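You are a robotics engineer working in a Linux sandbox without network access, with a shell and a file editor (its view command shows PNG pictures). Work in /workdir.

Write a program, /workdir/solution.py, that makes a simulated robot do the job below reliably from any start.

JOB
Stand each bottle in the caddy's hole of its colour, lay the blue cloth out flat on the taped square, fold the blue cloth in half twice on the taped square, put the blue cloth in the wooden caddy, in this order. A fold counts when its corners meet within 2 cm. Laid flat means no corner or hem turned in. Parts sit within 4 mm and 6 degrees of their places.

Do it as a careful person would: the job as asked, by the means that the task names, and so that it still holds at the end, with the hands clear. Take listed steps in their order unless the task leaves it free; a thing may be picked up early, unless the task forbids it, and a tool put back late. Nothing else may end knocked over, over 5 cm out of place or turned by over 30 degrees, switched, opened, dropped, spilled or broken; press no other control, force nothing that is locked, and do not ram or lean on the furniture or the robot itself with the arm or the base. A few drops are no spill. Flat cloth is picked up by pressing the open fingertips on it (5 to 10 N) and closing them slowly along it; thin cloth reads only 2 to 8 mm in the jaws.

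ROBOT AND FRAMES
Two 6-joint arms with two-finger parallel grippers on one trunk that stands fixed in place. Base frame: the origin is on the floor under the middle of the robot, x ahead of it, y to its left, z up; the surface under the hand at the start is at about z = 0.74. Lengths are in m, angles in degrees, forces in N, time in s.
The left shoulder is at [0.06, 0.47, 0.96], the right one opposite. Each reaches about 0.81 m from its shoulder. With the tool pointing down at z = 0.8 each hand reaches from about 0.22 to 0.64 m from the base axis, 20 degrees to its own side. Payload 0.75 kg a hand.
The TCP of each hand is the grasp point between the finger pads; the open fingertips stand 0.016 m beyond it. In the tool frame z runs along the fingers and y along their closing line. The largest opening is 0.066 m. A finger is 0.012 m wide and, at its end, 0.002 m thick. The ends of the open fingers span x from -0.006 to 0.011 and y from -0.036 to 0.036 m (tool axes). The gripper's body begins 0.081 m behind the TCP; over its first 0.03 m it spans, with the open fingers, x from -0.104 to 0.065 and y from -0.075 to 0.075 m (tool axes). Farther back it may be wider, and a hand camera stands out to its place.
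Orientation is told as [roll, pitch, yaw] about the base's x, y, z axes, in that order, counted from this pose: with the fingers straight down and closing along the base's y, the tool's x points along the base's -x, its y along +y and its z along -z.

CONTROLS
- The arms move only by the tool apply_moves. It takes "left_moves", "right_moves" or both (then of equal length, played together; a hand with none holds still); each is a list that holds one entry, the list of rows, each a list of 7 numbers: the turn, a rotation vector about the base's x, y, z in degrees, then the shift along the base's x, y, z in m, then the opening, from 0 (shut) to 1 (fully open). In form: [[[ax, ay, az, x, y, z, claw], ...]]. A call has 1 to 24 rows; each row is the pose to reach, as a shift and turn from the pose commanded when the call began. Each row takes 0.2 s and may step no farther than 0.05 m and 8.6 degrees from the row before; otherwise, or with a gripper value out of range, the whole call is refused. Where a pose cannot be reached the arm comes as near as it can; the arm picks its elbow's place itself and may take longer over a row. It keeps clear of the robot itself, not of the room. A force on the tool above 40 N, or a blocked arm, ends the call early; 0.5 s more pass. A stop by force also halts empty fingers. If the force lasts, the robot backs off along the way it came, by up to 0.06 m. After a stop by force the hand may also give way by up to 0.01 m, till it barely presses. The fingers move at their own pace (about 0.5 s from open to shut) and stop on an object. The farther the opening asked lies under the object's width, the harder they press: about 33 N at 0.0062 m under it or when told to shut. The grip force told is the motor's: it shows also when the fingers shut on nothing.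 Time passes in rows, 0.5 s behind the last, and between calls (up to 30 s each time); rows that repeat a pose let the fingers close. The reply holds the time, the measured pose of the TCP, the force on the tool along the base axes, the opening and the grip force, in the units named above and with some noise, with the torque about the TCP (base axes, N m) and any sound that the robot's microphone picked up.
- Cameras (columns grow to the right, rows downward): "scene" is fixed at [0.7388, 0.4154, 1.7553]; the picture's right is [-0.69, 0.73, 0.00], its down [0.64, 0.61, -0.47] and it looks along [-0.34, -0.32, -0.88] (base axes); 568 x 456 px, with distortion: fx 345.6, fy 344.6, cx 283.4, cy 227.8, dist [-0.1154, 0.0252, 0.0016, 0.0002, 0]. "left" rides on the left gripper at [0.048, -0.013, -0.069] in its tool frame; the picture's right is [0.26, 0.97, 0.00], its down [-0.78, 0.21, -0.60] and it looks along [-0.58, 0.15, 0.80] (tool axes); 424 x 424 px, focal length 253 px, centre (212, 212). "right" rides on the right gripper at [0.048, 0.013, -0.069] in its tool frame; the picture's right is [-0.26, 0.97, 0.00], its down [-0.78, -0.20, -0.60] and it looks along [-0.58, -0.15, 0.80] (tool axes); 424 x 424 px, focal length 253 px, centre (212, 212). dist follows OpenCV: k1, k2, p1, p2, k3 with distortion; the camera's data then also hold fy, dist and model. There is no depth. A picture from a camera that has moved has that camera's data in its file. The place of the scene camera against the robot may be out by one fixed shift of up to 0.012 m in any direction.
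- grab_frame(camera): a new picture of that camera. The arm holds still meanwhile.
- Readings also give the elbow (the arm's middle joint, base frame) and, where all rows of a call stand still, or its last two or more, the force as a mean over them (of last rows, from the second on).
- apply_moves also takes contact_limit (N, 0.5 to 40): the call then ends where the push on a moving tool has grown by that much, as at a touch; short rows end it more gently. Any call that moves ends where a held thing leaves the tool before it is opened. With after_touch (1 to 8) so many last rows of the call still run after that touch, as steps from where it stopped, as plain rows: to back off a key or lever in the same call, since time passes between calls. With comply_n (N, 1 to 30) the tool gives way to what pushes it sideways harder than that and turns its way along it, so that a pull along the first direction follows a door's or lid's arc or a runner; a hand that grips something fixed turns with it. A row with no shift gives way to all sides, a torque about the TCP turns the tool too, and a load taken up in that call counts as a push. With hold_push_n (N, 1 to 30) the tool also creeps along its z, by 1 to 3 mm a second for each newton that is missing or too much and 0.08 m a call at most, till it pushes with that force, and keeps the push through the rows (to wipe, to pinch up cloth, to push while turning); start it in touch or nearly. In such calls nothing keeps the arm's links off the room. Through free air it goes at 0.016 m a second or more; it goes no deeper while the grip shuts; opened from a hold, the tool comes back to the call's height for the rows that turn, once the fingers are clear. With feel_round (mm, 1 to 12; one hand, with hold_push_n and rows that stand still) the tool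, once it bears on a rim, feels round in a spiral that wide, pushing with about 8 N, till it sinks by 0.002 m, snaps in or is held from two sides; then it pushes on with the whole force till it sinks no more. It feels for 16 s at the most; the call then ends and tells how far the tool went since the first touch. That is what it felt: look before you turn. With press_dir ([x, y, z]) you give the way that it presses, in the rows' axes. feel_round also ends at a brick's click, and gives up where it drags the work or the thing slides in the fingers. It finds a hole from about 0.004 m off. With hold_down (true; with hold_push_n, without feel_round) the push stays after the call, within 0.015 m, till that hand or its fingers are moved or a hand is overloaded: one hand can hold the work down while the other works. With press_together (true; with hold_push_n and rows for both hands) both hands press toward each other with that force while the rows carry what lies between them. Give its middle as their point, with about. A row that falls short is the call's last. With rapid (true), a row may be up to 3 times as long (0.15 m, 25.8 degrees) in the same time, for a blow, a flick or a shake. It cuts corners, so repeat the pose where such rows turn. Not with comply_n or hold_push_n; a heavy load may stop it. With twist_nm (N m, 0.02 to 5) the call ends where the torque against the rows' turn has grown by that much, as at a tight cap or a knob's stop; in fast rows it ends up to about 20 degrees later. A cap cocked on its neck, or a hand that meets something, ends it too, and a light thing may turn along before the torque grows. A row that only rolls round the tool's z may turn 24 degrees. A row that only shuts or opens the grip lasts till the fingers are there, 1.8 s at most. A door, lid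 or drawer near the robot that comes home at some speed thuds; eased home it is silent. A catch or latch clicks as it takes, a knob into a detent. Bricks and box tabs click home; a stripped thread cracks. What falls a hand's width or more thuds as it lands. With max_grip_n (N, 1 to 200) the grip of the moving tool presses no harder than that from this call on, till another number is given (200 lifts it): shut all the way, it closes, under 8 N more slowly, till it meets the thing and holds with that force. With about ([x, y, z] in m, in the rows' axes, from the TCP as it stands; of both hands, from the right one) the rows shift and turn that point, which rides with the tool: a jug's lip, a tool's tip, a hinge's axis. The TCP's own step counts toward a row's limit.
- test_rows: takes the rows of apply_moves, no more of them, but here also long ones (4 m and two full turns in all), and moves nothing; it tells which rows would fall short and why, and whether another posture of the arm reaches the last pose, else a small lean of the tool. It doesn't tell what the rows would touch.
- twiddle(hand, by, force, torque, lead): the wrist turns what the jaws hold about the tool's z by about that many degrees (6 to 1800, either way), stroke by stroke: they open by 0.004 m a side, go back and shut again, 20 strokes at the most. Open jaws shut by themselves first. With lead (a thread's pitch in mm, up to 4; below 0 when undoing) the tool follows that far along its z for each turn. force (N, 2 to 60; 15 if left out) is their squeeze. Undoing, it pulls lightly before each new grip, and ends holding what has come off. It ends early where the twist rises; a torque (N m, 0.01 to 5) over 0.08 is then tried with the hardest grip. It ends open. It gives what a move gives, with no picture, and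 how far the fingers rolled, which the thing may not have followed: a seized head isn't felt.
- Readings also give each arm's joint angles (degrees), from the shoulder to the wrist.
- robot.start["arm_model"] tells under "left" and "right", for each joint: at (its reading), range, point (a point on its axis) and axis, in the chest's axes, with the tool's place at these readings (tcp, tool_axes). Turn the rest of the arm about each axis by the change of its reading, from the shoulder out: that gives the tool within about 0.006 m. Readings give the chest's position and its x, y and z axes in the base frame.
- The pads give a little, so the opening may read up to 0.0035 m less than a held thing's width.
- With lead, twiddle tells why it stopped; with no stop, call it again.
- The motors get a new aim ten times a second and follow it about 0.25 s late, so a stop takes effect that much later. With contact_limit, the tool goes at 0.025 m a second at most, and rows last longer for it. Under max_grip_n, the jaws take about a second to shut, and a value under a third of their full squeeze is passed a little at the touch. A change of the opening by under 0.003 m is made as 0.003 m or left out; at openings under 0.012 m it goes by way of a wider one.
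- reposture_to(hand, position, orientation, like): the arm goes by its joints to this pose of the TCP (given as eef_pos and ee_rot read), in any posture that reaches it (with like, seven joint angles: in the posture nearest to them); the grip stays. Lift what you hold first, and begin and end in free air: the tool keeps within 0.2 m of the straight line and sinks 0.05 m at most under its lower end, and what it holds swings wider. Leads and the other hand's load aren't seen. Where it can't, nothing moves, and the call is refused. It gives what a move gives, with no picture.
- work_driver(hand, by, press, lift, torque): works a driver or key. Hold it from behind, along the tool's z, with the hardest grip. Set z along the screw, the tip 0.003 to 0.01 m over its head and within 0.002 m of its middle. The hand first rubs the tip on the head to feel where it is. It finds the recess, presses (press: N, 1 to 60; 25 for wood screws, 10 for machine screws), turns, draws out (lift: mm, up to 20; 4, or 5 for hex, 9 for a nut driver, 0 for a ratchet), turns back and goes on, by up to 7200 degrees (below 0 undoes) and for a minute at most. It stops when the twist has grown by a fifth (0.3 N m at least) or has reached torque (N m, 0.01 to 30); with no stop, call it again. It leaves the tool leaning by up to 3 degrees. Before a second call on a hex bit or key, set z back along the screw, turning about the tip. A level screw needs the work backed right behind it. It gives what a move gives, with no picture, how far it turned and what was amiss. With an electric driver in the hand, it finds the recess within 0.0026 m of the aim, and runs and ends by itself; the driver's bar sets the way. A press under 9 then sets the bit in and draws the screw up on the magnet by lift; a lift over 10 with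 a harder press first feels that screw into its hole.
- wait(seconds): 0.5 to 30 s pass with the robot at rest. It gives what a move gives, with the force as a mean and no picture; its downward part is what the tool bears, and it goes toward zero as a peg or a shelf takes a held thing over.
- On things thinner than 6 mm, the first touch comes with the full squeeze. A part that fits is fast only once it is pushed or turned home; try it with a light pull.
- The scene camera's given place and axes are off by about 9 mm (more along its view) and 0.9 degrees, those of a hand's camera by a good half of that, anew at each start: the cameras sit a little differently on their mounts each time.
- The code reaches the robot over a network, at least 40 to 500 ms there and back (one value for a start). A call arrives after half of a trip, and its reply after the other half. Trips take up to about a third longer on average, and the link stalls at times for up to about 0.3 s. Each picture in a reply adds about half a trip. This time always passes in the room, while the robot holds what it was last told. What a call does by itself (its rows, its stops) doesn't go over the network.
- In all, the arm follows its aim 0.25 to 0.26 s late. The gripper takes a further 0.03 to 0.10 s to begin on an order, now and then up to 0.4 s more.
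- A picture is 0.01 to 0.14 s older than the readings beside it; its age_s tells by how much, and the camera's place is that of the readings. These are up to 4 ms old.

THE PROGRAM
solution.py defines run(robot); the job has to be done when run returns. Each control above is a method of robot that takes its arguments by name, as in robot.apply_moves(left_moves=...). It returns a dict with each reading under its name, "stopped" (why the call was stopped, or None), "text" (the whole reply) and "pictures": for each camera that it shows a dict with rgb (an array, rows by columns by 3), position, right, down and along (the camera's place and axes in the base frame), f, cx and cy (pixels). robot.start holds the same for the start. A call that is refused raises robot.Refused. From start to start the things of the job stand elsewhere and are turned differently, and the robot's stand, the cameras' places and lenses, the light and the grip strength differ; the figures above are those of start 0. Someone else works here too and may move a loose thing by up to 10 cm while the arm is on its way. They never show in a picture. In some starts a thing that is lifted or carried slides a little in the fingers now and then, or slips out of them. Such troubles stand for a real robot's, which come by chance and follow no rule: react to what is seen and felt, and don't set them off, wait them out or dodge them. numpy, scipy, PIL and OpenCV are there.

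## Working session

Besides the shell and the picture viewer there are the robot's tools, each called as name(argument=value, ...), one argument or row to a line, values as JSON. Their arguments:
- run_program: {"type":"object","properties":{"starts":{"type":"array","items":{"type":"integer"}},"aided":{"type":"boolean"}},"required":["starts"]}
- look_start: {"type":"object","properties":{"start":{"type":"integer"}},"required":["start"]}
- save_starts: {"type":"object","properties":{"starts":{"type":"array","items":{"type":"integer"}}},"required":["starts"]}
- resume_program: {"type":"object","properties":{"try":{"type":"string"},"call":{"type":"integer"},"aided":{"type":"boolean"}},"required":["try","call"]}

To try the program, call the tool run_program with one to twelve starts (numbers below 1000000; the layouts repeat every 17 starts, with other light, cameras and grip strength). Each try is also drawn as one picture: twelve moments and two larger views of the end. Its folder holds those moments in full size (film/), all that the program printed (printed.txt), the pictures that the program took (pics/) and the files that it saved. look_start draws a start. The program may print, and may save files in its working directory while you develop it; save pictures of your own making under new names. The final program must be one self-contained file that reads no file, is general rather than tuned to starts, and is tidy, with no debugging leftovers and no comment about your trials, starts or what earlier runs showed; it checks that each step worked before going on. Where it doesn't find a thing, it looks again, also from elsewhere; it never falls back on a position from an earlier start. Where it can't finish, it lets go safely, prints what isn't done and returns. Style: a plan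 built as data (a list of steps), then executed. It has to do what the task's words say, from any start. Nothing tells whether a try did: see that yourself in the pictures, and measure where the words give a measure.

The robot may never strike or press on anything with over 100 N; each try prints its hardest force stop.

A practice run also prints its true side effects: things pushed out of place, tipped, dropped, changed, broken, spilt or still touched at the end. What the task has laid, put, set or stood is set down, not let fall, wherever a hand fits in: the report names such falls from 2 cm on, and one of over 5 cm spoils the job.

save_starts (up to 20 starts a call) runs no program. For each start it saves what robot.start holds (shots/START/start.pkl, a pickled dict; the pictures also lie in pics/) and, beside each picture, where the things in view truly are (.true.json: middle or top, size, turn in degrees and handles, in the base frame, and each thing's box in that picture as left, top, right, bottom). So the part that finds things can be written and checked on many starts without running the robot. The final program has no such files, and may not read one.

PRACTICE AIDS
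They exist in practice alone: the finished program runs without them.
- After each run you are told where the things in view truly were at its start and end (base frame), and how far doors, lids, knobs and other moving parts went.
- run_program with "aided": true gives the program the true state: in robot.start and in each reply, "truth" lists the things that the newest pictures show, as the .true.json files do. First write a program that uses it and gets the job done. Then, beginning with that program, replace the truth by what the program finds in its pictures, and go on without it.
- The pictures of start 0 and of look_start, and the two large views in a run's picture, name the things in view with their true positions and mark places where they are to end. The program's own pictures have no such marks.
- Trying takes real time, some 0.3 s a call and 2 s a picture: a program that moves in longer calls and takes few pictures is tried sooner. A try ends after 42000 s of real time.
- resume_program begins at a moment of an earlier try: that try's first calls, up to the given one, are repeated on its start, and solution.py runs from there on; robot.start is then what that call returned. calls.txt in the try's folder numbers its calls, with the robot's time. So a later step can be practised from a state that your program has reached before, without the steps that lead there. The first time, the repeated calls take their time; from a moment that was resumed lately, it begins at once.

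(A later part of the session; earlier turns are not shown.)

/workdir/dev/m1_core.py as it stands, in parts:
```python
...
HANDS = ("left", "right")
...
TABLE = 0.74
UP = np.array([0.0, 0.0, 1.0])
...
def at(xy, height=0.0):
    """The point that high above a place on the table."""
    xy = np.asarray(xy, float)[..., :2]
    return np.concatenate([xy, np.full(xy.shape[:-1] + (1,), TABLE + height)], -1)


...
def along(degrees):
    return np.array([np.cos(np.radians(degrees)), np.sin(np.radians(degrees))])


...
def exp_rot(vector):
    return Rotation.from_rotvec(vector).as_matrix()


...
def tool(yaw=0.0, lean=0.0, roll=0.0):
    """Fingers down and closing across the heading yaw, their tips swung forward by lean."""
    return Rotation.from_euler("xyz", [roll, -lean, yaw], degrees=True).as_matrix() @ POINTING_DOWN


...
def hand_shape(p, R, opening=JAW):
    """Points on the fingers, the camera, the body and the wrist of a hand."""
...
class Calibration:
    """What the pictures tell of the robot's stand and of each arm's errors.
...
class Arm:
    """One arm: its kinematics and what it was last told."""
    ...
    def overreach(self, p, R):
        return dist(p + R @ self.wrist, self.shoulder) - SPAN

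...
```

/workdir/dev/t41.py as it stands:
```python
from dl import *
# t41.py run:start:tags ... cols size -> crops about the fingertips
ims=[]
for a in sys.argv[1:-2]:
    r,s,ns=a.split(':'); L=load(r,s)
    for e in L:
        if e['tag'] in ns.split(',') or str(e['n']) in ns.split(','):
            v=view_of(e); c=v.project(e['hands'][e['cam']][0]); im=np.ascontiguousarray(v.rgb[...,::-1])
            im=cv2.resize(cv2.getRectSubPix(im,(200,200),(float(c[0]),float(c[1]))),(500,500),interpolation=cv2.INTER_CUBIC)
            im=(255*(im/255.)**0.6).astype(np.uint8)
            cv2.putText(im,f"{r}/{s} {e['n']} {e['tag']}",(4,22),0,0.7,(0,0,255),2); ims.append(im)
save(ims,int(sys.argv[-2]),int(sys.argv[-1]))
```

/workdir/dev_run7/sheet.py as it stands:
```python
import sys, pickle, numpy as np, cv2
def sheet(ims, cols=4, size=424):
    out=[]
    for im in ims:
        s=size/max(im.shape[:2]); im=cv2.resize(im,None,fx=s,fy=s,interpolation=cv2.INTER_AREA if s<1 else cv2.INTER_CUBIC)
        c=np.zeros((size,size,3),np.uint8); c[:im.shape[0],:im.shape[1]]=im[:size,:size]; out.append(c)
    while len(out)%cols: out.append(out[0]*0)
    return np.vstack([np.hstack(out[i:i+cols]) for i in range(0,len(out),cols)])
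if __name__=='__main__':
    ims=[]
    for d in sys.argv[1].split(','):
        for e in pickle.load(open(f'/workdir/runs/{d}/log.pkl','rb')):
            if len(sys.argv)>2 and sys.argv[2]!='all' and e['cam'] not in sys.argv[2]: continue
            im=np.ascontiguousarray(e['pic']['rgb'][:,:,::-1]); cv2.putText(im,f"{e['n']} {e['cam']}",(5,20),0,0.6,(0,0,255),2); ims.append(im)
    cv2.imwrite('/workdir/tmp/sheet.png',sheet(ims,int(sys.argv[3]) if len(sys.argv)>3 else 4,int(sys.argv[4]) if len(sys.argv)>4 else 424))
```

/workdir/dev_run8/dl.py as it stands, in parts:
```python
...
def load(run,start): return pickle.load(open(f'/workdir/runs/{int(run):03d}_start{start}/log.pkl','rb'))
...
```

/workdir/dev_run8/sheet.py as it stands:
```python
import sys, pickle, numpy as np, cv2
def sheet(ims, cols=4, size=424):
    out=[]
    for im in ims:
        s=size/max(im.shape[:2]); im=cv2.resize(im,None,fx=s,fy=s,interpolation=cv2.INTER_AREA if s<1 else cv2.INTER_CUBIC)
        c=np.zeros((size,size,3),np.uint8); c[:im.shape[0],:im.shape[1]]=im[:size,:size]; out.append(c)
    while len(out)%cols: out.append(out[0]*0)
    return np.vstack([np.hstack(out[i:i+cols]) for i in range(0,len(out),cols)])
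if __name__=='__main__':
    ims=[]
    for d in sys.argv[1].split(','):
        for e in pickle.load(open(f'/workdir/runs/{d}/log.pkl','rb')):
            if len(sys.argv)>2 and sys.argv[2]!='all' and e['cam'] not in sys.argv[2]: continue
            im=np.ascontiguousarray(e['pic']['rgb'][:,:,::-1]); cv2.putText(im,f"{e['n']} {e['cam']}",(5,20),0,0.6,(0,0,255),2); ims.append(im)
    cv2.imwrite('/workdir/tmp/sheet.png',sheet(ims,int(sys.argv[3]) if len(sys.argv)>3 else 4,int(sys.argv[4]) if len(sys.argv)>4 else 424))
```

View /workdir/tmp/sheet.png

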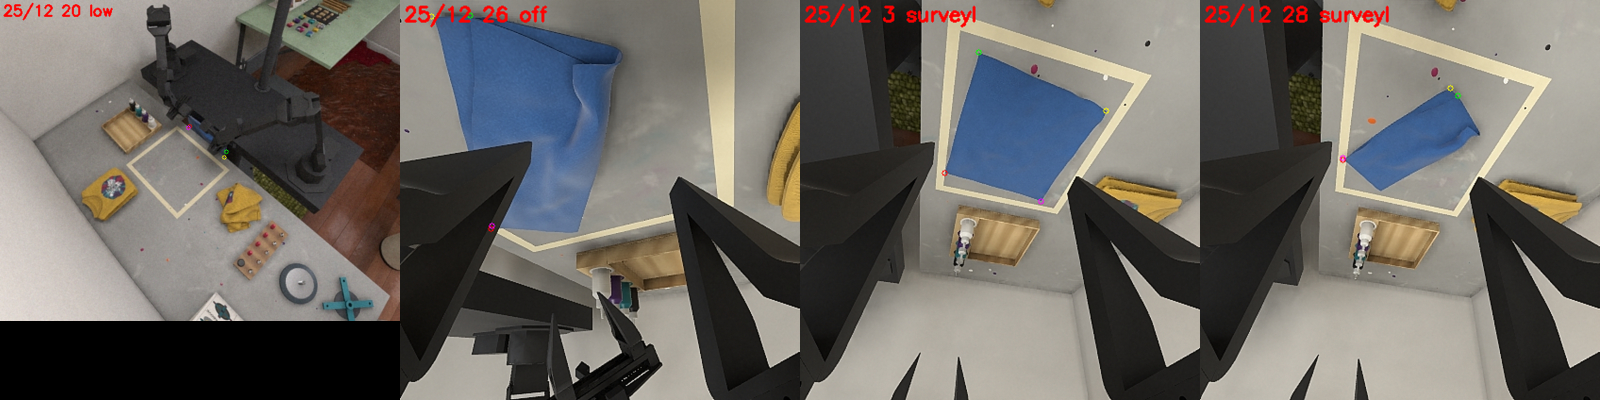

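```bash
cd /workdir/dev; cat > t45.py <<'EOF'
from dl import *
old=pickle.load(open('/workdir/runs/008_start12/calls.pkl','rb'))
cal=Calibration(); cal.rough_stand=np.array([-0.432,0,0])
A={h:Arm(h,old['start'],cal) for h in HANDS}
def tilted(R, way, degrees): return exp_rot(np.cross(UP, [*way, 0]) * np.radians(degrees)) @ R
for th in (10,15,20,25,30,35):
  for yc in (0.0,-0.02,-0.04):
    a,b=along(90-th),along(-th); c=np.array([-0.168+0.064*b[0]+0.137*a[0],yc])
    if c[1]-0.137*a[1]+0.064*b[1]<-0.19: continue
    g=c+0.049*b+0.118*a
    tl=[max([t for t in range(-30,45) if A['left'].overreach(at(g,0.008),tilted(tool(-90-th,ln),b,t))<0],default=None) for ln in (16,30)]
    pr=c+0.046*b; pl=c-0.046*b
    lr=max([l for l in range(0,35) if A['right'].overreach(at(pr),tool(-th,-l))<0],default=-1)
    S=hand_shape(at(pl),tool(-th,32),0.04); cl=cdist(S,hand_shape(at(pr),tool(-th,-lr),0.04)).min()
    low=S[S[:,2]<TABLE+0.11]
    print(th,c.round(3),'landing tilt',tl,'right lean',lr,'clear',round(cl,3),'left x min',low[:,0].min().round(3))
EOF
python3 t45.py; python3 t41.py 25:12:15,16,38,39 19:12:14,15 6 270
```

```text
10 [-0.081  0.   ] landing tilt [34, 44] right lean 7 clear 0.009 left x min -0.26
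10 [-0.081 -0.02 ] landing tilt [30, 40] right lean 15 clear 0.026 left x min -0.26
10 [-0.081 -0.04 ] landing tilt [26, 36] right lean 22 clear 0.041 left x min -0.26
15 [-0.071  0.   ] landing tilt [24, 32] right lean 6 clear 0.008 left x min -0.251
15 [-0.071 -0.02 ] landing tilt [21, 28] right lean 15 clear 0.026 left x min -0.251
15 [-0.071 -0.04 ] landing tilt [17, 25] right lean 23 clear 0.043 left x min -0.251
20 [-0.061  0.   ] landing tilt [17, 22] right lean 6 clear 0.008 left x min -0.242
20 [-0.061 -0.02 ] landing tilt [13, 18] right lean 16 clear 0.028 left x min -0.242
25 [-0.052  0.   ] landing tilt [10, 13] right lean 7 clear 0.009 left x min -0.233
25 [-0.052 -0.02 ] landing tilt [6, 10] right lean 18 clear 0.033 left x min -0.233
30 [-0.044  0.   ] landing tilt [3, 5] right lean 8 clear 0.01 left x min -0.224
30 [-0.044 -0.02 ] landing tilt [0, 1] right lean 22 clear 0.041 left x min -0.224
35 [-0.037  0.   ] landing tilt [-2, -3] right lean 12 clear 0.019 left x min -0.215
35 [-0.037 -0.02 ] landing tilt [-6, -6] right lean 27 clear 0.049 left x min -0.215
35 [-0.037 -0.04 ] landing tilt [-9, -10] right lean 34 clear 0.054 left x min -0.215
```

View /workdir/tmp/sheet.png

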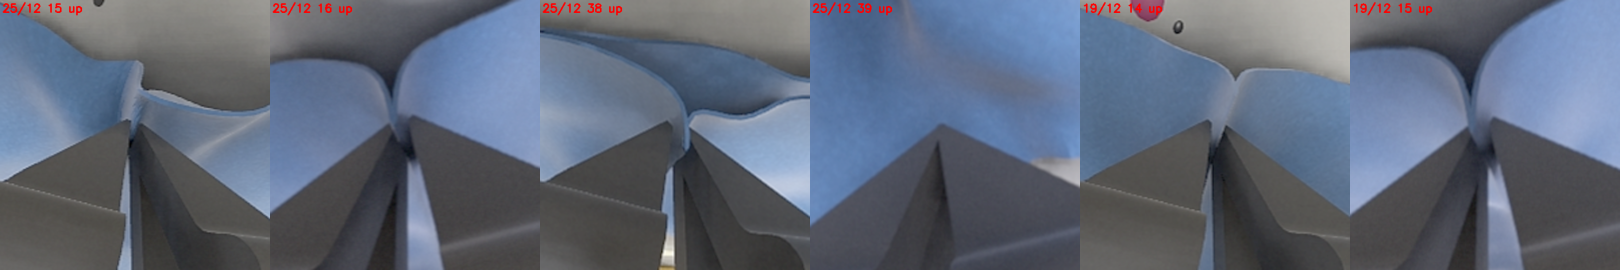

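```bash
cd /workdir; ls dev; wc -l dev/m*.py dev/r*.py
```

```text
build.py
cam.py
devlog.py
dl.py
e1.py
e2.py
e5.py
e6.py
e7.py
e8.py
kin.py
lib0.py
m1_core.py
m2_see_bottles.py
m3_see_cloth.py
m4_bottles.py
m5_cloth.py
m6_plan.py
mock.py
o.sh
old
q.sh
r1.py
r1a.py
r2.py
r3.py
r4.py
r5.py
r6.py
r7.py
rq.py
sheet.py
t1.py
t10.py
t11.py
t12.py
t13.py
t14.py
t15.py
t16.py
t17.py
t18.py
t19.py
t2.py
t20.py
t21.py
t22.py
t23.py
t24.py
t25.py
t26.py
t27.py
t28.py
t29.py
t3.py
t30.py
t31.py
t32.py
t33.py
t34.py
t35.py
t36.py
t4.py
t40.py
t41.py
t42.py
t43.py
t44.py
t45.py
t5.py
t6.py
t7.py
t8.py
t9.py
x0.py
   711 dev/m1_core.py
   284 dev/m2_see_bottles.py
   123 dev/m3_see_cloth.py
   183 dev/m4_bottles.py
   464 dev/m5_cloth.py
    63 dev/m6_plan.py
    75 dev/mock.py
   111 dev/r1.py
     7 dev/r1a.py
    44 dev/r2.py
   113 dev/r3.py
    36 dev/r4.py
   130 dev/r5.py
    28 dev/r6.py
    45 dev/r7.py
    12 dev/rq.py
  2429 total
```

```bash
cd /workdir/dev; cat m1*.py
```

```text
from contextlib import suppress
from functools import cached_property
from itertools import permutations, product
from typing import Callable, NamedTuple

import cv2
import numpy as np
from scipy.ndimage import gaussian_filter1d, minimum_filter1d, uniform_filter1d
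from scipy.optimize import brentq, least_squares, linear_sum_assignment
from scipy.spatial.distance import cdist
from scipy.spatial.transform import Rotation

cv2.setNumThreads(1)

HANDS = ("left", "right")
SIDE = {"left": 1, "right": -1}
OTHER = {"left": "right", "right": "left"}
TABLE = 0.74
UP = np.array([0.0, 0.0, 1.0])

# The gripper. Poses in this program are those of the point midway between the fingertips.
JAW = 0.066
TIP = np.array([0.004, 0.0, 0.016])
TIP_CORNERS = np.array([[x, y, 0.0158] for y in (-0.033, 0.033) for x in (0.009, -0.0014)])
POINTING_DOWN = np.diag([-1.0, 1.0, -1.0])

# The joints: dead band by friction and sag (degrees), stiffness (N m a degree).
JOINTS = [0, 1, 3, 4, 5, 6]
FRICTION = np.array([0.15, 0.85, 0.45, 0.13, 0.25, 0.2])
SAG = np.array([0.0, -1.1, 0.0, 0.0, -0.3, 0.0])
STIFFNESS = np.array([4.0, 4.0, 6.0, 3.0, 4.0, 2.0])
FRICTION_FORCE = 3.0
# How far the wrist may go from the shoulder, and how far the elbow stays bent (degrees).
SPAN, LEAST_BEND = 0.586, 30.0

# The taped square: half the distance between the tapes' middles along x and y, and the tape's width.
SQUARE_HALF = np.array([0.16, 0.18])
TAPE = 0.02


class Trouble(Exception):
    """An attempt at a step has gone wrong."""


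class Stopped(Trouble):
    """The robot has ended a move early."""


# ---------------------------------------------------------------- geometry

def unit(v):
    v = np.asarray(v, float)
    return v / (np.linalg.norm(v, axis=-1, keepdims=True) + 1e-12)


def dist(a, b):
    return float(np.linalg.norm(np.asarray(a, float) - b))


def at(xy, height=0.0):
    """The point that high above a place on the table."""
    xy = np.asarray(xy, float)[..., :2]
    return np.concatenate([xy, np.full(xy.shape[:-1] + (1,), TABLE + height)], -1)


def heading(v):
    return float(np.degrees(np.arctan2(v[1], v[0])))


def along(degrees):
    return np.array([np.cos(np.radians(degrees)), np.sin(np.radians(degrees))])


def wrap(degrees, period=360.0):
    return (degrees + period / 2) % period - period / 2


def exp_rot(vector):
    return Rotation.from_rotvec(vector).as_matrix()


def log_rot(matrix):
    return Rotation.from_matrix(matrix).as_rotvec()


def turn_between(a, b):
    return float(np.degrees(np.linalg.norm(log_rot(a @ b.T))))


def tool(yaw=0.0, lean=0.0, roll=0.0):
    """Fingers down and closing across the heading yaw, their tips swung forward by lean."""
    return Rotation.from_euler("xyz", [roll, -lean, yaw], degrees=True).as_matrix() @ POINTING_DOWN


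def swing_and_yaw(R):
    """A hand's axes as a tilt (a rotation vector) of the upright hand with some heading."""
    axis = np.cross(-UP, R[:, 2])
    swing = unit(axis) * np.arctan2(np.linalg.norm(axis), -R[2, 2])
    return swing, heading(exp_rot(-swing) @ R[:, 1]) - 90


def hand_shape(p, R, opening=JAW):
    """Points on the fingers, the camera, the body and the wrist of a hand."""
    fingers = [(x * (0.0085 + 0.15 * h), y * (opening / 2 + thick), h) for h in np.arange(0, 0.09, 0.02)
               for x in (-1, 1) for y in (-1, 1) for thick in (0, 0.003 + 0.5 * h)]
    camera = product((0.03, 0.05, 0.07), (-0.03, 0, 0.03), (0.068,))
    body = product(np.linspace(-0.108, 0.061, 7), np.linspace(-0.075, 0.075, 7), (0.097, 0.127))
    wrist = product((-0.05, 0, 0.05), (-0.05, 0, 0.05), (0.16, 0.19, 0.22, 0.25))
    return p + (np.array([*fingers, *camera, *body, *wrist]) * [1, 1, -1]) @ R.T


# ---------------------------------------------------------------- cameras

class View:
    """A picture with its camera's place p and axes R."""

    def __init__(self, picture):
        self.rgb = np.ascontiguousarray(picture["rgb"][..., :3])
        self.p = np.array(picture["position"], float)
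        axes = np.array([picture["right"], picture["down"], picture["along"]], float)
        self.R = Rotation.from_matrix(axes.T).as_matrix()
        self.focal = np.array([picture["f"], picture.get("fy", picture["f"])], float)
        self.centre = np.array([picture["cx"], picture["cy"]], float) - 0.5
        self.lens = None if picture.get("dist") is None else np.array(picture["dist"], float)
        self.log = np.log(cv2.GaussianBlur(self.rgb.astype(np.float32), (0, 0), 0.7) + 4)
        self.clear = np.ones(self.rgb.shape[:2], np.float32)

    @cached_property
    def grey(self):
        """The colour of the bare table, as a logarithm."""
        pixels = np.stack(np.meshgrid(*[np.arange(2, size, 5.0) for size in self.rgb.shape[1::-1]]), -1).reshape(-1, 2)
        places, shades = self.hit(pixels), read_pixels(self.log, pixels)
        bare = ((read_pixels(self.clear, pixels) > 0.99) & (np.ptp(shades, axis=1) < 0.4)
                & (places[:, 0] > -SQUARE_HALF[0] - 0.03) & (np.linalg.norm(places - self.p * [1, 1, 0] - TABLE * UP, axis=1) < 0.4))
        return np.median(shades[bare], 0) if bare.sum() > 50 else np.full(3, np.median(shades))

    def project(self, points):
        local = (np.asarray(points, float) - self.p) @ self.R
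        xy = local[..., :2] / np.maximum(local[..., 2:], 1e-3)
        if self.lens is not None:
            k1, k2, p1, p2, k3 = self.lens
            x, y = xy[..., 0], xy[..., 1]
            r2 = np.minimum(x * x + y * y, 2.0)
            k = 1 + r2 * (k1 + r2 * (k2 + r2 * k3))
            xy = np.stack([x * k + 2 * p1 * x * y + p2 * (r2 + 2 * x * x),
                           y * k + p1 * (r2 + 2 * y * y) + 2 * p2 * x * y], -1)
        return xy * self.focal + self.centre

    def rays(self, pixels):
        xy = (np.asarray(pixels, float) - self.centre) / self.focal
        if self.lens is not None:
            xy = cv2.undistortPoints(xy.reshape(-1, 1, 2), np.eye(3), self.lens).reshape(xy.shape)
        return np.concatenate([xy, np.ones_like(xy[..., :1])], -1) @ self.R.T

    def hit(self, pixels, height=0.0):
        """Where the pixels' rays meet the level that high above the table."""
        rays = self.rays(pixels)
        return self.p + rays * ((TABLE + height - self.p[2]) / np.minimum(rays[..., 2:], -1e-3))

    def sample(self, image, points):
        """The image's values at points in space; zero outside it."""
        return read_pixels(image, self.project(points))


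def read_pixels(image, pixels):
    flat = np.clip(pixels, -9, 9999).astype(np.float32).reshape(-1, 2)
    grid = np.resize(flat, (-(-len(flat) // 1024), 1024, 2))
    values = cv2.remap(image, grid, None, cv2.INTER_LINEAR).reshape((-1,) + image.shape[2:])
    return values[:len(flat)].reshape(pixels.shape[:-1] + image.shape[2:])


def edge_offsets(profiles, offsets):
    """Where each profile rises most steeply, and how steeply."""
    slope = np.maximum(gaussian_filter1d(profiles, 1.5, axis=-1, order=1, mode="nearest"), 0)
    peak = slope.max(-1, keepdims=True)
    near = np.abs(np.arange(slope.shape[-1]) - slope.argmax(-1)[..., None]) <= 6
    weight = np.maximum(slope - 0.5 * peak, 0) * near + 1e-9
    return (weight * offsets).sum(-1) / weight.sum(-1), peak[..., 0]


def fit_line(points):
    """The line (nx, ny, c) with nx x + ny y + c = 0 through most of the points."""
    points = np.asarray(points, np.float32)
    dx, dy, x, y = cv2.fitLine(points, cv2.DIST_L1, 0, 1e-5, 1e-4).ravel().astype(float)
    return np.array([-dy, dx, dy * x - dx * y])


def crossing(a, b):
    point = np.cross(a, b)
    return point[:2] / (point[2] if abs(point[2]) > 1e-9 else 1e-9)


def find_fingertips(view, side, expected):
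    """The four corners of the open fingertips in a hand camera's picture, or None."""
    grey = view.log.mean(2)
    corners = []
    for finger, edge_headings in enumerate(((174, 118), (29, 78))):
        first, second = expected[2 * finger:2 * finger + 2]
        before, after = (along(h) * [side, 1] * 40 for h in edge_headings)
        outline = np.array([first + before, first, second, second + after])
        ways = unit(np.diff(outline, axis=0))
        outward = ways[:, ::-1] * [1, -1] * side * (1 - 2 * finger)
        shares = np.linspace(0.2, 0.8, 12)[:, None]
        spots = outline[:-1, None] + np.diff(outline, axis=0)[:, None] * shares
        shifts = np.stack(np.meshgrid(*[np.arange(-40, 41, 1.5)] * 2), -1).reshape(-1, 1, 1, 2)
        contrast = (read_pixels(grey, spots + shifts + 3 * outward[:, None])
                    - read_pixels(grey, spots + shifts - 3 * outward[:, None]))
        score = np.clip(contrast, -0.6, 0.6).mean((1, 2))
        if score.max() < 0.25:
            return None
        spots = spots + shifts[score.argmax()]
        offsets = np.arange(-5, 5.1, 0.4)
        across = read_pixels(np.exp(grey), spots[:, :, None] + offsets[:, None] * outward[:, None, None])
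        edges = spots + edge_offsets(across, offsets)[0][..., None] * outward[:, None]
        lines = [fit_line(edge) for edge in edges]
        corners += [crossing(lines[0], lines[1]), crossing(lines[1], lines[2])]
    return np.array(corners)


def tape_likeness(view):
    """Per pixel: how yellow, how bright, whether seen."""
    warm = (view.log[..., 0] + view.log[..., 1]) / 2
    return np.dstack([warm - view.log[..., 2], warm, view.clear])


def band_score(middle, one_side, other_side):
    """Above 0.4 where a band is brighter and yellower than the like ground on both its sides."""
    rise = np.minimum(middle - one_side, middle - other_side)
    unlike = np.abs(one_side - other_side)
    score = np.minimum(rise[..., 0] / 0.15, rise[..., 1] / 0.2) - unlike[..., 1] - 2 * unlike[..., 0]
    return np.where(np.minimum(one_side[..., 2], other_side[..., 2]) > 0.99, score, -1.0)


def square_sides(step):
    """For each side of the square: the axis across it, its sign, and points along its middle."""
    for axis in (0, 1):
        for sign in (-1, 1):
            run = np.arange(0.025 - SQUARE_HALF[1 - axis], SQUARE_HALF[1 - axis] - 0.024, step)
            points = np.zeros((len(run), 2))
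            points[:, axis], points[:, 1 - axis] = sign * SQUARE_HALF[axis], run
            yield axis, sign, points


def search_square(view):
    """The centre and heading of the taped square wherever it shows best in a view, or None."""
    cell = 0.004
    xs, ys = np.arange(0.0, 1.0, cell), np.arange(-0.6, 0.6, cell)
    plan = cv2.blur(view.sample(tape_likeness(view), at(np.stack(np.meshgrid(xs, ys, indexing="ij"), -1))), (2, 2))
    bands = [band_score(plan, np.roll(plan, 5, a), np.roll(plan, -5, a)) > 0.4 for a in (0, 1)]
    bands = [cv2.GaussianBlur(b.astype(np.float32), (0, 0), 2) for b in bands]
    best = (0.35, None)
    for yaw in np.arange(-24, 25, 2.0):
        votes = 0
        for axis, _, points in square_sides(0.02):
            shifts = np.round(points @ [along(yaw), along(yaw + 90)] / cell).astype(int)
            votes = votes + np.sqrt(np.mean([np.roll(bands[axis], -s, (0, 1)) for s in shifts], 0)) / 4
        i, j = np.unravel_index(votes.argmax(), votes.shape)
        if votes[i, j] > best[0]:
            best = (votes[i, j], (np.array([xs[i], ys[j]]), yaw))
    return best[1]


def tape_edges(view, features, reach):
    """Rows (u, v, axis, coordinate): pixels on the tape's edges and where they belong."""
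    offsets = np.arange(-reach - TAPE, reach + TAPE, 0.001)
    width, flank = 20, 16
    rows = []
    for axis, sign, points in square_sides(0.008):
        across = np.eye(2)[axis]
        strips = view.sample(features, at(points[:, None] + offsets[:, None] * across))
        ground = uniform_filter1d(strips, 6, axis=1)
        score = band_score(uniform_filter1d(strips, 12, axis=1), np.roll(ground, flank, 1), np.roll(ground, -flank, 1))
        score[:, :width] = score[:, -width:] = -1
        for i in np.flatnonzero(score.max(1) > 0.4):
            for edge in (-1, 1):
                span = score[i].argmax() + edge * np.arange(flank, 2, -1)
                offset = edge_offsets(strips[i, span, :2].sum(1), offsets[span])[0]
                pixel = view.project(at(points[i] + offset * across))
                rows.append([*pixel, axis, sign * SQUARE_HALF[axis] + edge * TAPE / 2])
    return np.array(rows).reshape(-1, 4)


def register(view, shift_doubt, turn_doubt):
    """Corrects the view's camera pose by the tape; gives the fit's information matrix, or None."""
    p, R = view.p, view.R
    features = tape_likeness(view)
    doubt = np.repeat([shift_doubt, turn_doubt], 3)
    change = np.zeros(6)
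    stages = ((0.05, 0.008), (0.025, 0.003), (0.008, 0.001))

    def misfit(x, rows, scale):
        view.p, view.R = p + x[:3], exp_rot(x[3:]) @ R
        errors = view.hit(rows[:, :2])[np.arange(len(rows)), rows[:, 2].astype(int)] - rows[:, 3]
        return np.r_[errors, x / doubt * scale]

    for reach, scale in stages[0 if turn_doubt > 0.03 else 1:]:
        rows = tape_edges(view, features, reach)
        if len(rows) < 30:
            view.p, view.R = p, R
            return None
        fit = least_squares(misfit, change, loss="cauchy", f_scale=scale, args=(rows, scale))
        change = fit.x
        good = np.abs(misfit(change, rows, scale)[:-6]) < 0.002
    if good.mean() < 0.8:
        view.p, view.R = p, R
        return None
    slopes = fit.jac[:-6][good] / 0.0015
    return slopes.T @ slopes


# ---------------------------------------------------------------- arms

class Calibration:
    """What the pictures tell of the robot's stand and of each arm's errors.

    Positions in this program are told from the middle of the taped square, x away from the robot.
    """

    # Joint offsets (6), a shift of the whole arm (3), shift (3) and turn (3) of the camera on its mount.
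    ARM_DOUBT = np.r_[np.radians([1.2, 0.6, 0.8, 3.0, 2.5, 2.5]), 0.005, 0.005, 0.003, [0.004] * 3, [0.006] * 3]

    def __init__(self):
        doubt = np.r_[self.ARM_DOUBT, self.ARM_DOUBT, 0.04, 0.04, 0.07]
        self.errors, self.evidence, self.information = np.zeros(33), np.zeros(33), np.diag(doubt ** -2.0)
        self.rough_stand = np.zeros(3)

    def stand(self):
        """The place and axes of the robot's base."""
        x, y, yaw = self.rough_stand + self.errors[30:]
        return np.array([x, y, 0.0]), exp_rot(yaw * UP)

    def state(self):
        return self.errors, self.evidence, self.information

    def take(self, misfit, weight):
        """Takes in a measurement whose misfit depends on the errors."""
        evidence, information = self.evidence, self.information
        for _ in range(3):
            errors, base = self.errors, misfit()
            slopes = []
            for step in np.eye(33) * 1e-5:
                self.errors = errors + step
                slopes.append((misfit() - base) / 1e-5)
            slopes = np.array(slopes)
            self.information = information + slopes @ weight @ slopes.T
            self.evidence = evidence + slopes @ weight @ (errors @ slopes - base)
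< truncated lines 347-420 >
...adings (near q) that bring the fingertips to that pose, and by how much they miss it."""
        facing, offsets = self.facing(p), np.degrees(self.errors[:6])
        usual = np.array([-self.side * facing, 30, 75, 0, 70, self.side * wrap(swing_and_yaw(R)[1] - facing)])
        origin, axes = self.calibration.stand()
        goal = (p - R @ TIP - origin) @ axes - self.errors[6:9], axes.T @ R
        best = self.inverse(*goal, usual if q is None else q + offsets)
        if q is not None and best[1] > 0.003:
            best = min(best, self.inverse(*goal, usual), key=lambda found: found[1])
        return best[0] - offsets, best[1]

    def overreach(self, p, R):
        return dist(p + R @ self.wrist, self.shoulder) - SPAN

    def eased(self, p, R):
        """The axes R, tilted outward just as far as the arm's length needs."""
        across = np.r_[along(self.facing(p) - 90), 0]

        def excess(angle):
            return self.overreach(p, exp_rot(across * angle) @ R)

        if excess(0.0) <= 0:
            return R
        return exp_rot(across * (brentq(excess, 0.0, 1.0, xtol=1e-4) if excess(1.0) < 0 else 1.0)) @ R

    def facing(self, p):
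        return heading(np.asarray(p)[:2] - self.shoulder[:2])

    def yaw_of(self, p, R):
        """The hand's heading, counted so that it never passes the wrist's end."""
        return self.facing(p) + wrap(swing_and_yaw(R)[1] - self.facing(p))

    def reaches(self, p, R):
        """Whether the pose is reached clear of the joints' ends and of the stretched postures."""
        if self.overreach(p, R) > -0.004:
            return False
        q, miss = self.solve(p, R)
        margin = np.array([5, 4, 4, 5, 4, 10])
        return miss < 0.001 and q[4] > 12 and (q > self.limits[0] + margin).all() and (q < self.limits[1] - margin).all()

    def read(self, reply):
        turn = Rotation.from_euler("xyz", reply[self.name + "_ee_rot"], degrees=True).as_matrix()
        rounded = np.array(reply[self.name + "_joint angles"])[JOINTS]
        q, miss = self.inverse(np.array(reply[self.name + "_eef_pos"]), turn @ POINTING_DOWN, rounded)
        self.q = q if np.abs(q - rounded).max() < 1.0 else rounded
        self.opening = reply[self.name + "_opening"]
        self.force = np.array(reply[self.name + "_force"])

    def resume(self):
        """Takes the present posture as the one that was asked for."""
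        self.wanted, self.drag, self.push = self.q.copy(), np.zeros(6), np.zeros(3)
        self.told = self.forward(self.q + SAG)[:2]
        self.aim = self.pose()

    def order(self, p, R, push):
        """The TCP pose to command for a fingertip pose, allowing for sag, friction and a push."""
        q = self.solve(p, self.eased(p, R), self.wanted)[0]
        self.drag = np.clip(self.drag + (q - self.wanted) / 0.08, -1, 1)
        self.wanted, self.aim, self.push = q, (p, R), push
        give = self.forward(q)[2][:3].T @ push / STIFFNESS
        return self.forward(np.clip(q + SAG + FRICTION * self.drag + give, *(self.limits + [[0.5], [-0.5]])))[:2]

    def learn_offset(self):
        """In free air, what the arm is off by shows where its command truly lies."""
        found = self.wanted + 0.9 * (self.q - self.wanted)
        (p, R), (p_wanted, R_wanted) = self.forward(found)[:2], self.forward(self.wanted)[:2]
        self.told, self.wanted = (self.told[0] + p - p_wanted, R @ R_wanted.T @ self.told[1]), found

    def camera(self, q):
        p, R = self.true_tcp(q)
        return p + R @ (self.mount[0] + self.errors[9:12]), R @ exp_rot(self.errors[12:]) @ self.mount[1]

    def posture_of(self, view):
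        R = view.R @ self.mount[1].T
        return self.inverse(view.p - R @ self.mount[0], R, self.q)[0]

    def tips_in_picture(self, view, points=TIP_CORNERS):
        local = (points * [1, self.side, 1] - self.mount[0] - self.errors[9:12]) @ exp_rot(self.errors[12:]) @ self.mount[1]
        return local[:, :2] / local[:, 2:] * view.focal + view.centre


def between(a, b, shares, turn=None):
    """Waypoints (p, R, claw, push) on the straight way from a to b; the hand turns the short way or by turn."""
    (swing, yaw), (last_swing, last_yaw) = swing_and_yaw(a[1]), swing_and_yaw(b[1])
    turn = wrap(last_yaw - yaw) if turn is None else turn
    return [(a[0] + (b[0] - a[0]) * s, exp_rot(swing + (last_swing - swing) * s) @ tool(yaw + turn * s),
             a[2] + (b[2] - a[2]) * s, a[3] + (b[3] - a[3]) * s) for s in shares]


def to(p=None, R=None, claw=None, press=0.0):
    """A goal for one hand; what is left out stays as it is. press: its push on the table, in N."""
    return None if p is None else np.asarray(p, float), R, claw, -press * UP


def leg(step=0.042, rows=1, **goals):
    """A straight stretch for the named hands, in at least that many rows of at most that step."""
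    return goals, step, rows


def resting(hand):
    return to([-0.12, SIDE[hand] * 0.42, TABLE + 0.32], tool(-SIDE[hand] * 45), 1.0)


class Rig:
    """The robot with both its arms and its cameras."""

    def __init__(self, robot):
        self.robot = robot
        self.calibration = Calibration()
        self.arms = {hand: Arm(hand, robot.start, self.calibration) for hand in HANDS}
        self.square_found, self.moves = False, 0

    def route(self, legs):
        hands = [hand for hand in HANDS if any(hand in goals for goals, _, _ in legs)]
        now = {h: (*self.arms[h].aim, self.arms[h].claw, self.arms[h].push) for h in hands}
        paths = {h: [] for h in hands}
        for goals, step, rows in legs:
            ends = {h: tuple(old if new is None else new for old, new in zip(now[h], goals.get(h, now[h])))
                    for h in hands}
            turns = {h: self.arms[h].yaw_of(*ends[h][:2]) - self.arms[h].yaw_of(*now[h][:2]) for h in hands}
            for h in hands:
                angle = max(abs(turns[h]), turn_between(ends[h][1], now[h][1]))
                rows = max(rows, dist(ends[h][0], now[h][0]) / step, angle / 7.4)
            rows = int(np.ceil(rows))
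            for h in hands:
                paths[h] += between(now[h], ends[h], np.arange(1, rows + 1) / rows, turns[h])
            now = ends
        return paths

    def commands(self, paths):
        """Rows {hand: (p, R, claw, 0)} of commanded poses, none farther apart than a row may step."""
        rows = [{h: (*self.arms[h].told, self.arms[h].claw, 0) for h in paths}]
        for waypoints in zip(*paths.values()):
            last = rows[-1]
            row = {h: (*self.arms[h].order(p, R, push), claw, 0) for h, (p, R, claw, push) in zip(paths, waypoints)}
            parts = max(max(dist(row[h][0], last[h][0]) / 0.0495, turn_between(row[h][1], last[h][1]) / 8.55) for h in row)
            parts = max(1, int(np.ceil(parts)))
            pieces = {h: between(last[h], row[h], np.arange(1, parts + 1) / parts) for h in row}
            rows += [{h: pieces[h][k] for h in row} for k in range(parts)]
        return rows[1:]

    def move(self, *legs, free=True, **options):
        """Plays the legs. free: the hands end in free air."""
        paths = self.route(legs)
        rows = self.commands(paths)
        self.moves += 1
        for first in range(0, len(rows), 24):
            part = rows[first:first + 24]
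            moves = {}
            for hand in paths:
                p0, R0 = self.arms[hand].told
                moves[hand + "_moves"] = [[[*np.degrees(log_rot(R @ R0.T)).tolist(), *(p - p0).tolist(),
                                            float(np.clip(claw, 0, 1))] for p, R, claw, _ in (row[hand] for row in part)]]
            reply = self.robot.apply_moves(**moves, **options)
            for arm in self.arms.values():
                arm.read(reply)
            for hand in paths:
                p, R, self.arms[hand].claw, _ = part[-1][hand]
                self.arms[hand].told = (p, R)
            if reply["stopped"]:
                for hand in paths:
                    self.arms[hand].resume()
                raise Stopped(reply["stopped"])
        for hand in paths:
            if free and not self.arms[hand].push.any():
                self.arms[hand].learn_offset()

    def come_anew(self, **goals):
        """Comes down on the goals from a little above, so that the joints' friction acts as it did before."""
        goals = {h: (self.arms[h].aim[0] if goal[0] is None else goal[0], *goal[1:]) for h, goal in goals.items()}
        self.move(leg(rows=2, **{h: (goal[0] + 0.009 * UP, *goal[1:]) for h, goal in goals.items()}), leg(rows=2, **goals))

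    def settle(self, hands, tolerance=0.002, upright=0.003):
        """Works off what the hands still miss their aim by."""
        for _ in range(3):
            misses = {h: self.arms[h].pose()[0] - self.arms[h].aim[0] for h in hands}
            say("      settle", {h: np.round(m * 1000, 1).tolist() for h, m in misses.items()})  #dev
            off = [h for h, miss in misses.items() if np.hypot(*miss[:2]) > tolerance or abs(miss[2]) > upright]
            if not off:
                return
            self.come_anew(**{h: to() for h in off})

    def press(self, hands, force):
        """Presses the fingertips down from just over the table; gives for each hand the push to ask for."""
        asked = dict.fromkeys(hands, force)
        for _ in range(4):
            self.move(leg(rows=2, **{h: to(press=asked[h]) for h in hands}), leg(**{h: to(press=asked[h]) for h in hands}))
            lacking = {h: force + FRICTION_FORCE - self.arms[h].force[2] for h in hands}
            say("press", asked, {h: (self.arms[h].force.tolist(), round(self.arms[h].pose()[0][2] - TABLE, 4)) for h in hands})  #dev
            if all(-5 < lack < 2 for lack in lacking.values()):
                break
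            asked = {h: float(np.clip(asked[h] + 0.8 * lacking[h], 1, 2.5 * force)) for h in hands}
        return asked

    def rest(self):
        """Lifts both hands and takes them aside."""
        if self.square_found:
            self.move(leg(**{h: to(at(arm.aim[0], max(0.2, arm.aim[0][2] - TABLE))) for h, arm in self.arms.items()}),
                      leg(**{hand: resting(hand) for hand in HANDS}))

    def is_resting(self):
        return all(dist(arm.pose()[0], resting(hand)[0]) < 0.05 for hand, arm in self.arms.items())

    def look(self, camera):
        """A new picture, its camera's pose corrected as well as is known."""
        view = View(self.robot.grab_frame(camera=camera)["pictures"][camera])
        if camera == "scene":
            origin, axes = self.calibration.stand()
            view.p, view.R = origin + axes @ view.p, axes @ view.R
            if self.square_found:
                register(view, 0.03, 0.04)
            return view
        arm = self.arms[camera]
        q = arm.posture_of(view)
        if not arm.mount_known and arm.opening > JAW - 0.001:
            self.calibrate_mount(arm, view)
        view.clear = self.clear_of_fingers(arm, view)
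        view.p, view.R = arm.camera(q)
        if self.square_found:
            arm.calibrations += self.calibrate_arm(arm, view, q)
        view.tool = arm.pose(q)
        return view

    def find_square(self, camera):
        """Looks for the taped square, from whose middle all positions are told from then on."""
        found = search_square(self.look(camera))
        if found:
            centre, yaw = found
            self.calibration.rough_stand = np.array([-centre @ along(yaw), -centre @ along(yaw + 90), -np.radians(yaw)])
            self.square_found = True
            for arm in self.arms.values():
                arm.aim = arm.pose(arm.wanted)
        return self.square_found

    def get_bearings(self):
        """Finds the taped square and calibrates both arms on it."""
        for hand in HANDS:
            self.look(hand)
        if not self.square_found and not any(self.find_square(camera) for camera in ("scene", *HANDS)):
            self.move(leg(**{hand: to([0.3, SIDE[hand] * 0.25, TABLE + 0.35], tool(-SIDE[hand] * 70), 1.0) for hand in HANDS}))
            raise Trouble("the taped square is not to be seen")
        for place, height, yaw, lean in (((-0.08, 0.21), 0.35, -90, 10), ((0.0, 0.2), 0.24, -90, 0), ((-0.12, 0.16), 0.25, -20, 0)):
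            self.move(leg(**{h: to(at(np.array(place) * [1, SIDE[h]], height), tool(SIDE[h] * yaw, lean), 1.0) for h in HANDS}),
                      leg(left=to(), right=to()))
            for hand in HANDS:
                self.look(hand)
        say("calibrated", [(a.calibrations, a.mount_known) for a in self.arms.values()], self.calibration.stand()[0])  #dev
        self.move(leg(left=resting("left")))

    def has_bearings(self):
        return all(arm.calibrations > 0 for arm in self.arms.values())

    def calibrate_mount(self, arm, view):
        """The open fingertips in the picture tell how the camera sits on the hand."""
        tips = find_fingertips(view, arm.side, arm.tips_in_picture(view))
        if tips is None:
            return
        fit, before = self.calibration, self.calibration.state()
        fit.take(lambda: (arm.tips_in_picture(view) - tips).ravel(), np.eye(8))
        arm.mount_known = np.abs(arm.tips_in_picture(view) - tips).max() < 2.5
        if not arm.mount_known:
            fit.errors, fit.evidence, fit.information = before

    def calibrate_arm(self, arm, view, q):
        """The tape in the picture tells where the hand truly is; gives whether it showed well enough."""
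        doubt = np.diag(np.linalg.inv(self.calibration.information))[arm.share]
        information = register(view, *((0.02, 0.08) if doubt[3:5].sum() > np.radians(1.5) ** 2 else (0.004, 0.012)))
        if information is None:
            return False
        scatter = np.diag(np.repeat([0.0007, 0.002], 3) ** 2)

        def misfit():
            p, R = arm.camera(q)
            return np.r_[p - view.p, log_rot(R @ view.R.T)]

        self.calibration.take(misfit, information @ np.linalg.inv(np.eye(6) + scatter @ information))
        trust = np.linalg.inv(scatter)
        change = np.linalg.solve(information + trust, trust @ misfit())
        view.p, view.R = view.p + change[:3], exp_rot(change[3:]) @ view.R
        return True

    @staticmethod
    def clear_of_fingers(arm, view):
        """One where the hand's own fingers do not hide the view."""
        clear = np.ones(view.rgb.shape[:2], np.float32)
        for sign in (-1, 1):
            inner = arm.opening / 2 - 0.001
            section = [(0.011, 0.003, 0.017), (-0.003, 0.003, 0.017), (0.021, 0.022, -0.024), (-0.016, 0.02, -0.06)]
            points = np.array([[x, sign * (inner + y), z] for x, thick, z in section for y in (0, thick)]
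                              + [[0.024, sign * (inner + 0.05), -0.03], [-0.016, sign * (inner + 0.05), -0.06]])
            hull = cv2.convexHull(np.round(arm.tips_in_picture(view, points)).astype(np.int32))
            cv2.fillConvexPoly(clear, hull, 0)
        return clear
```

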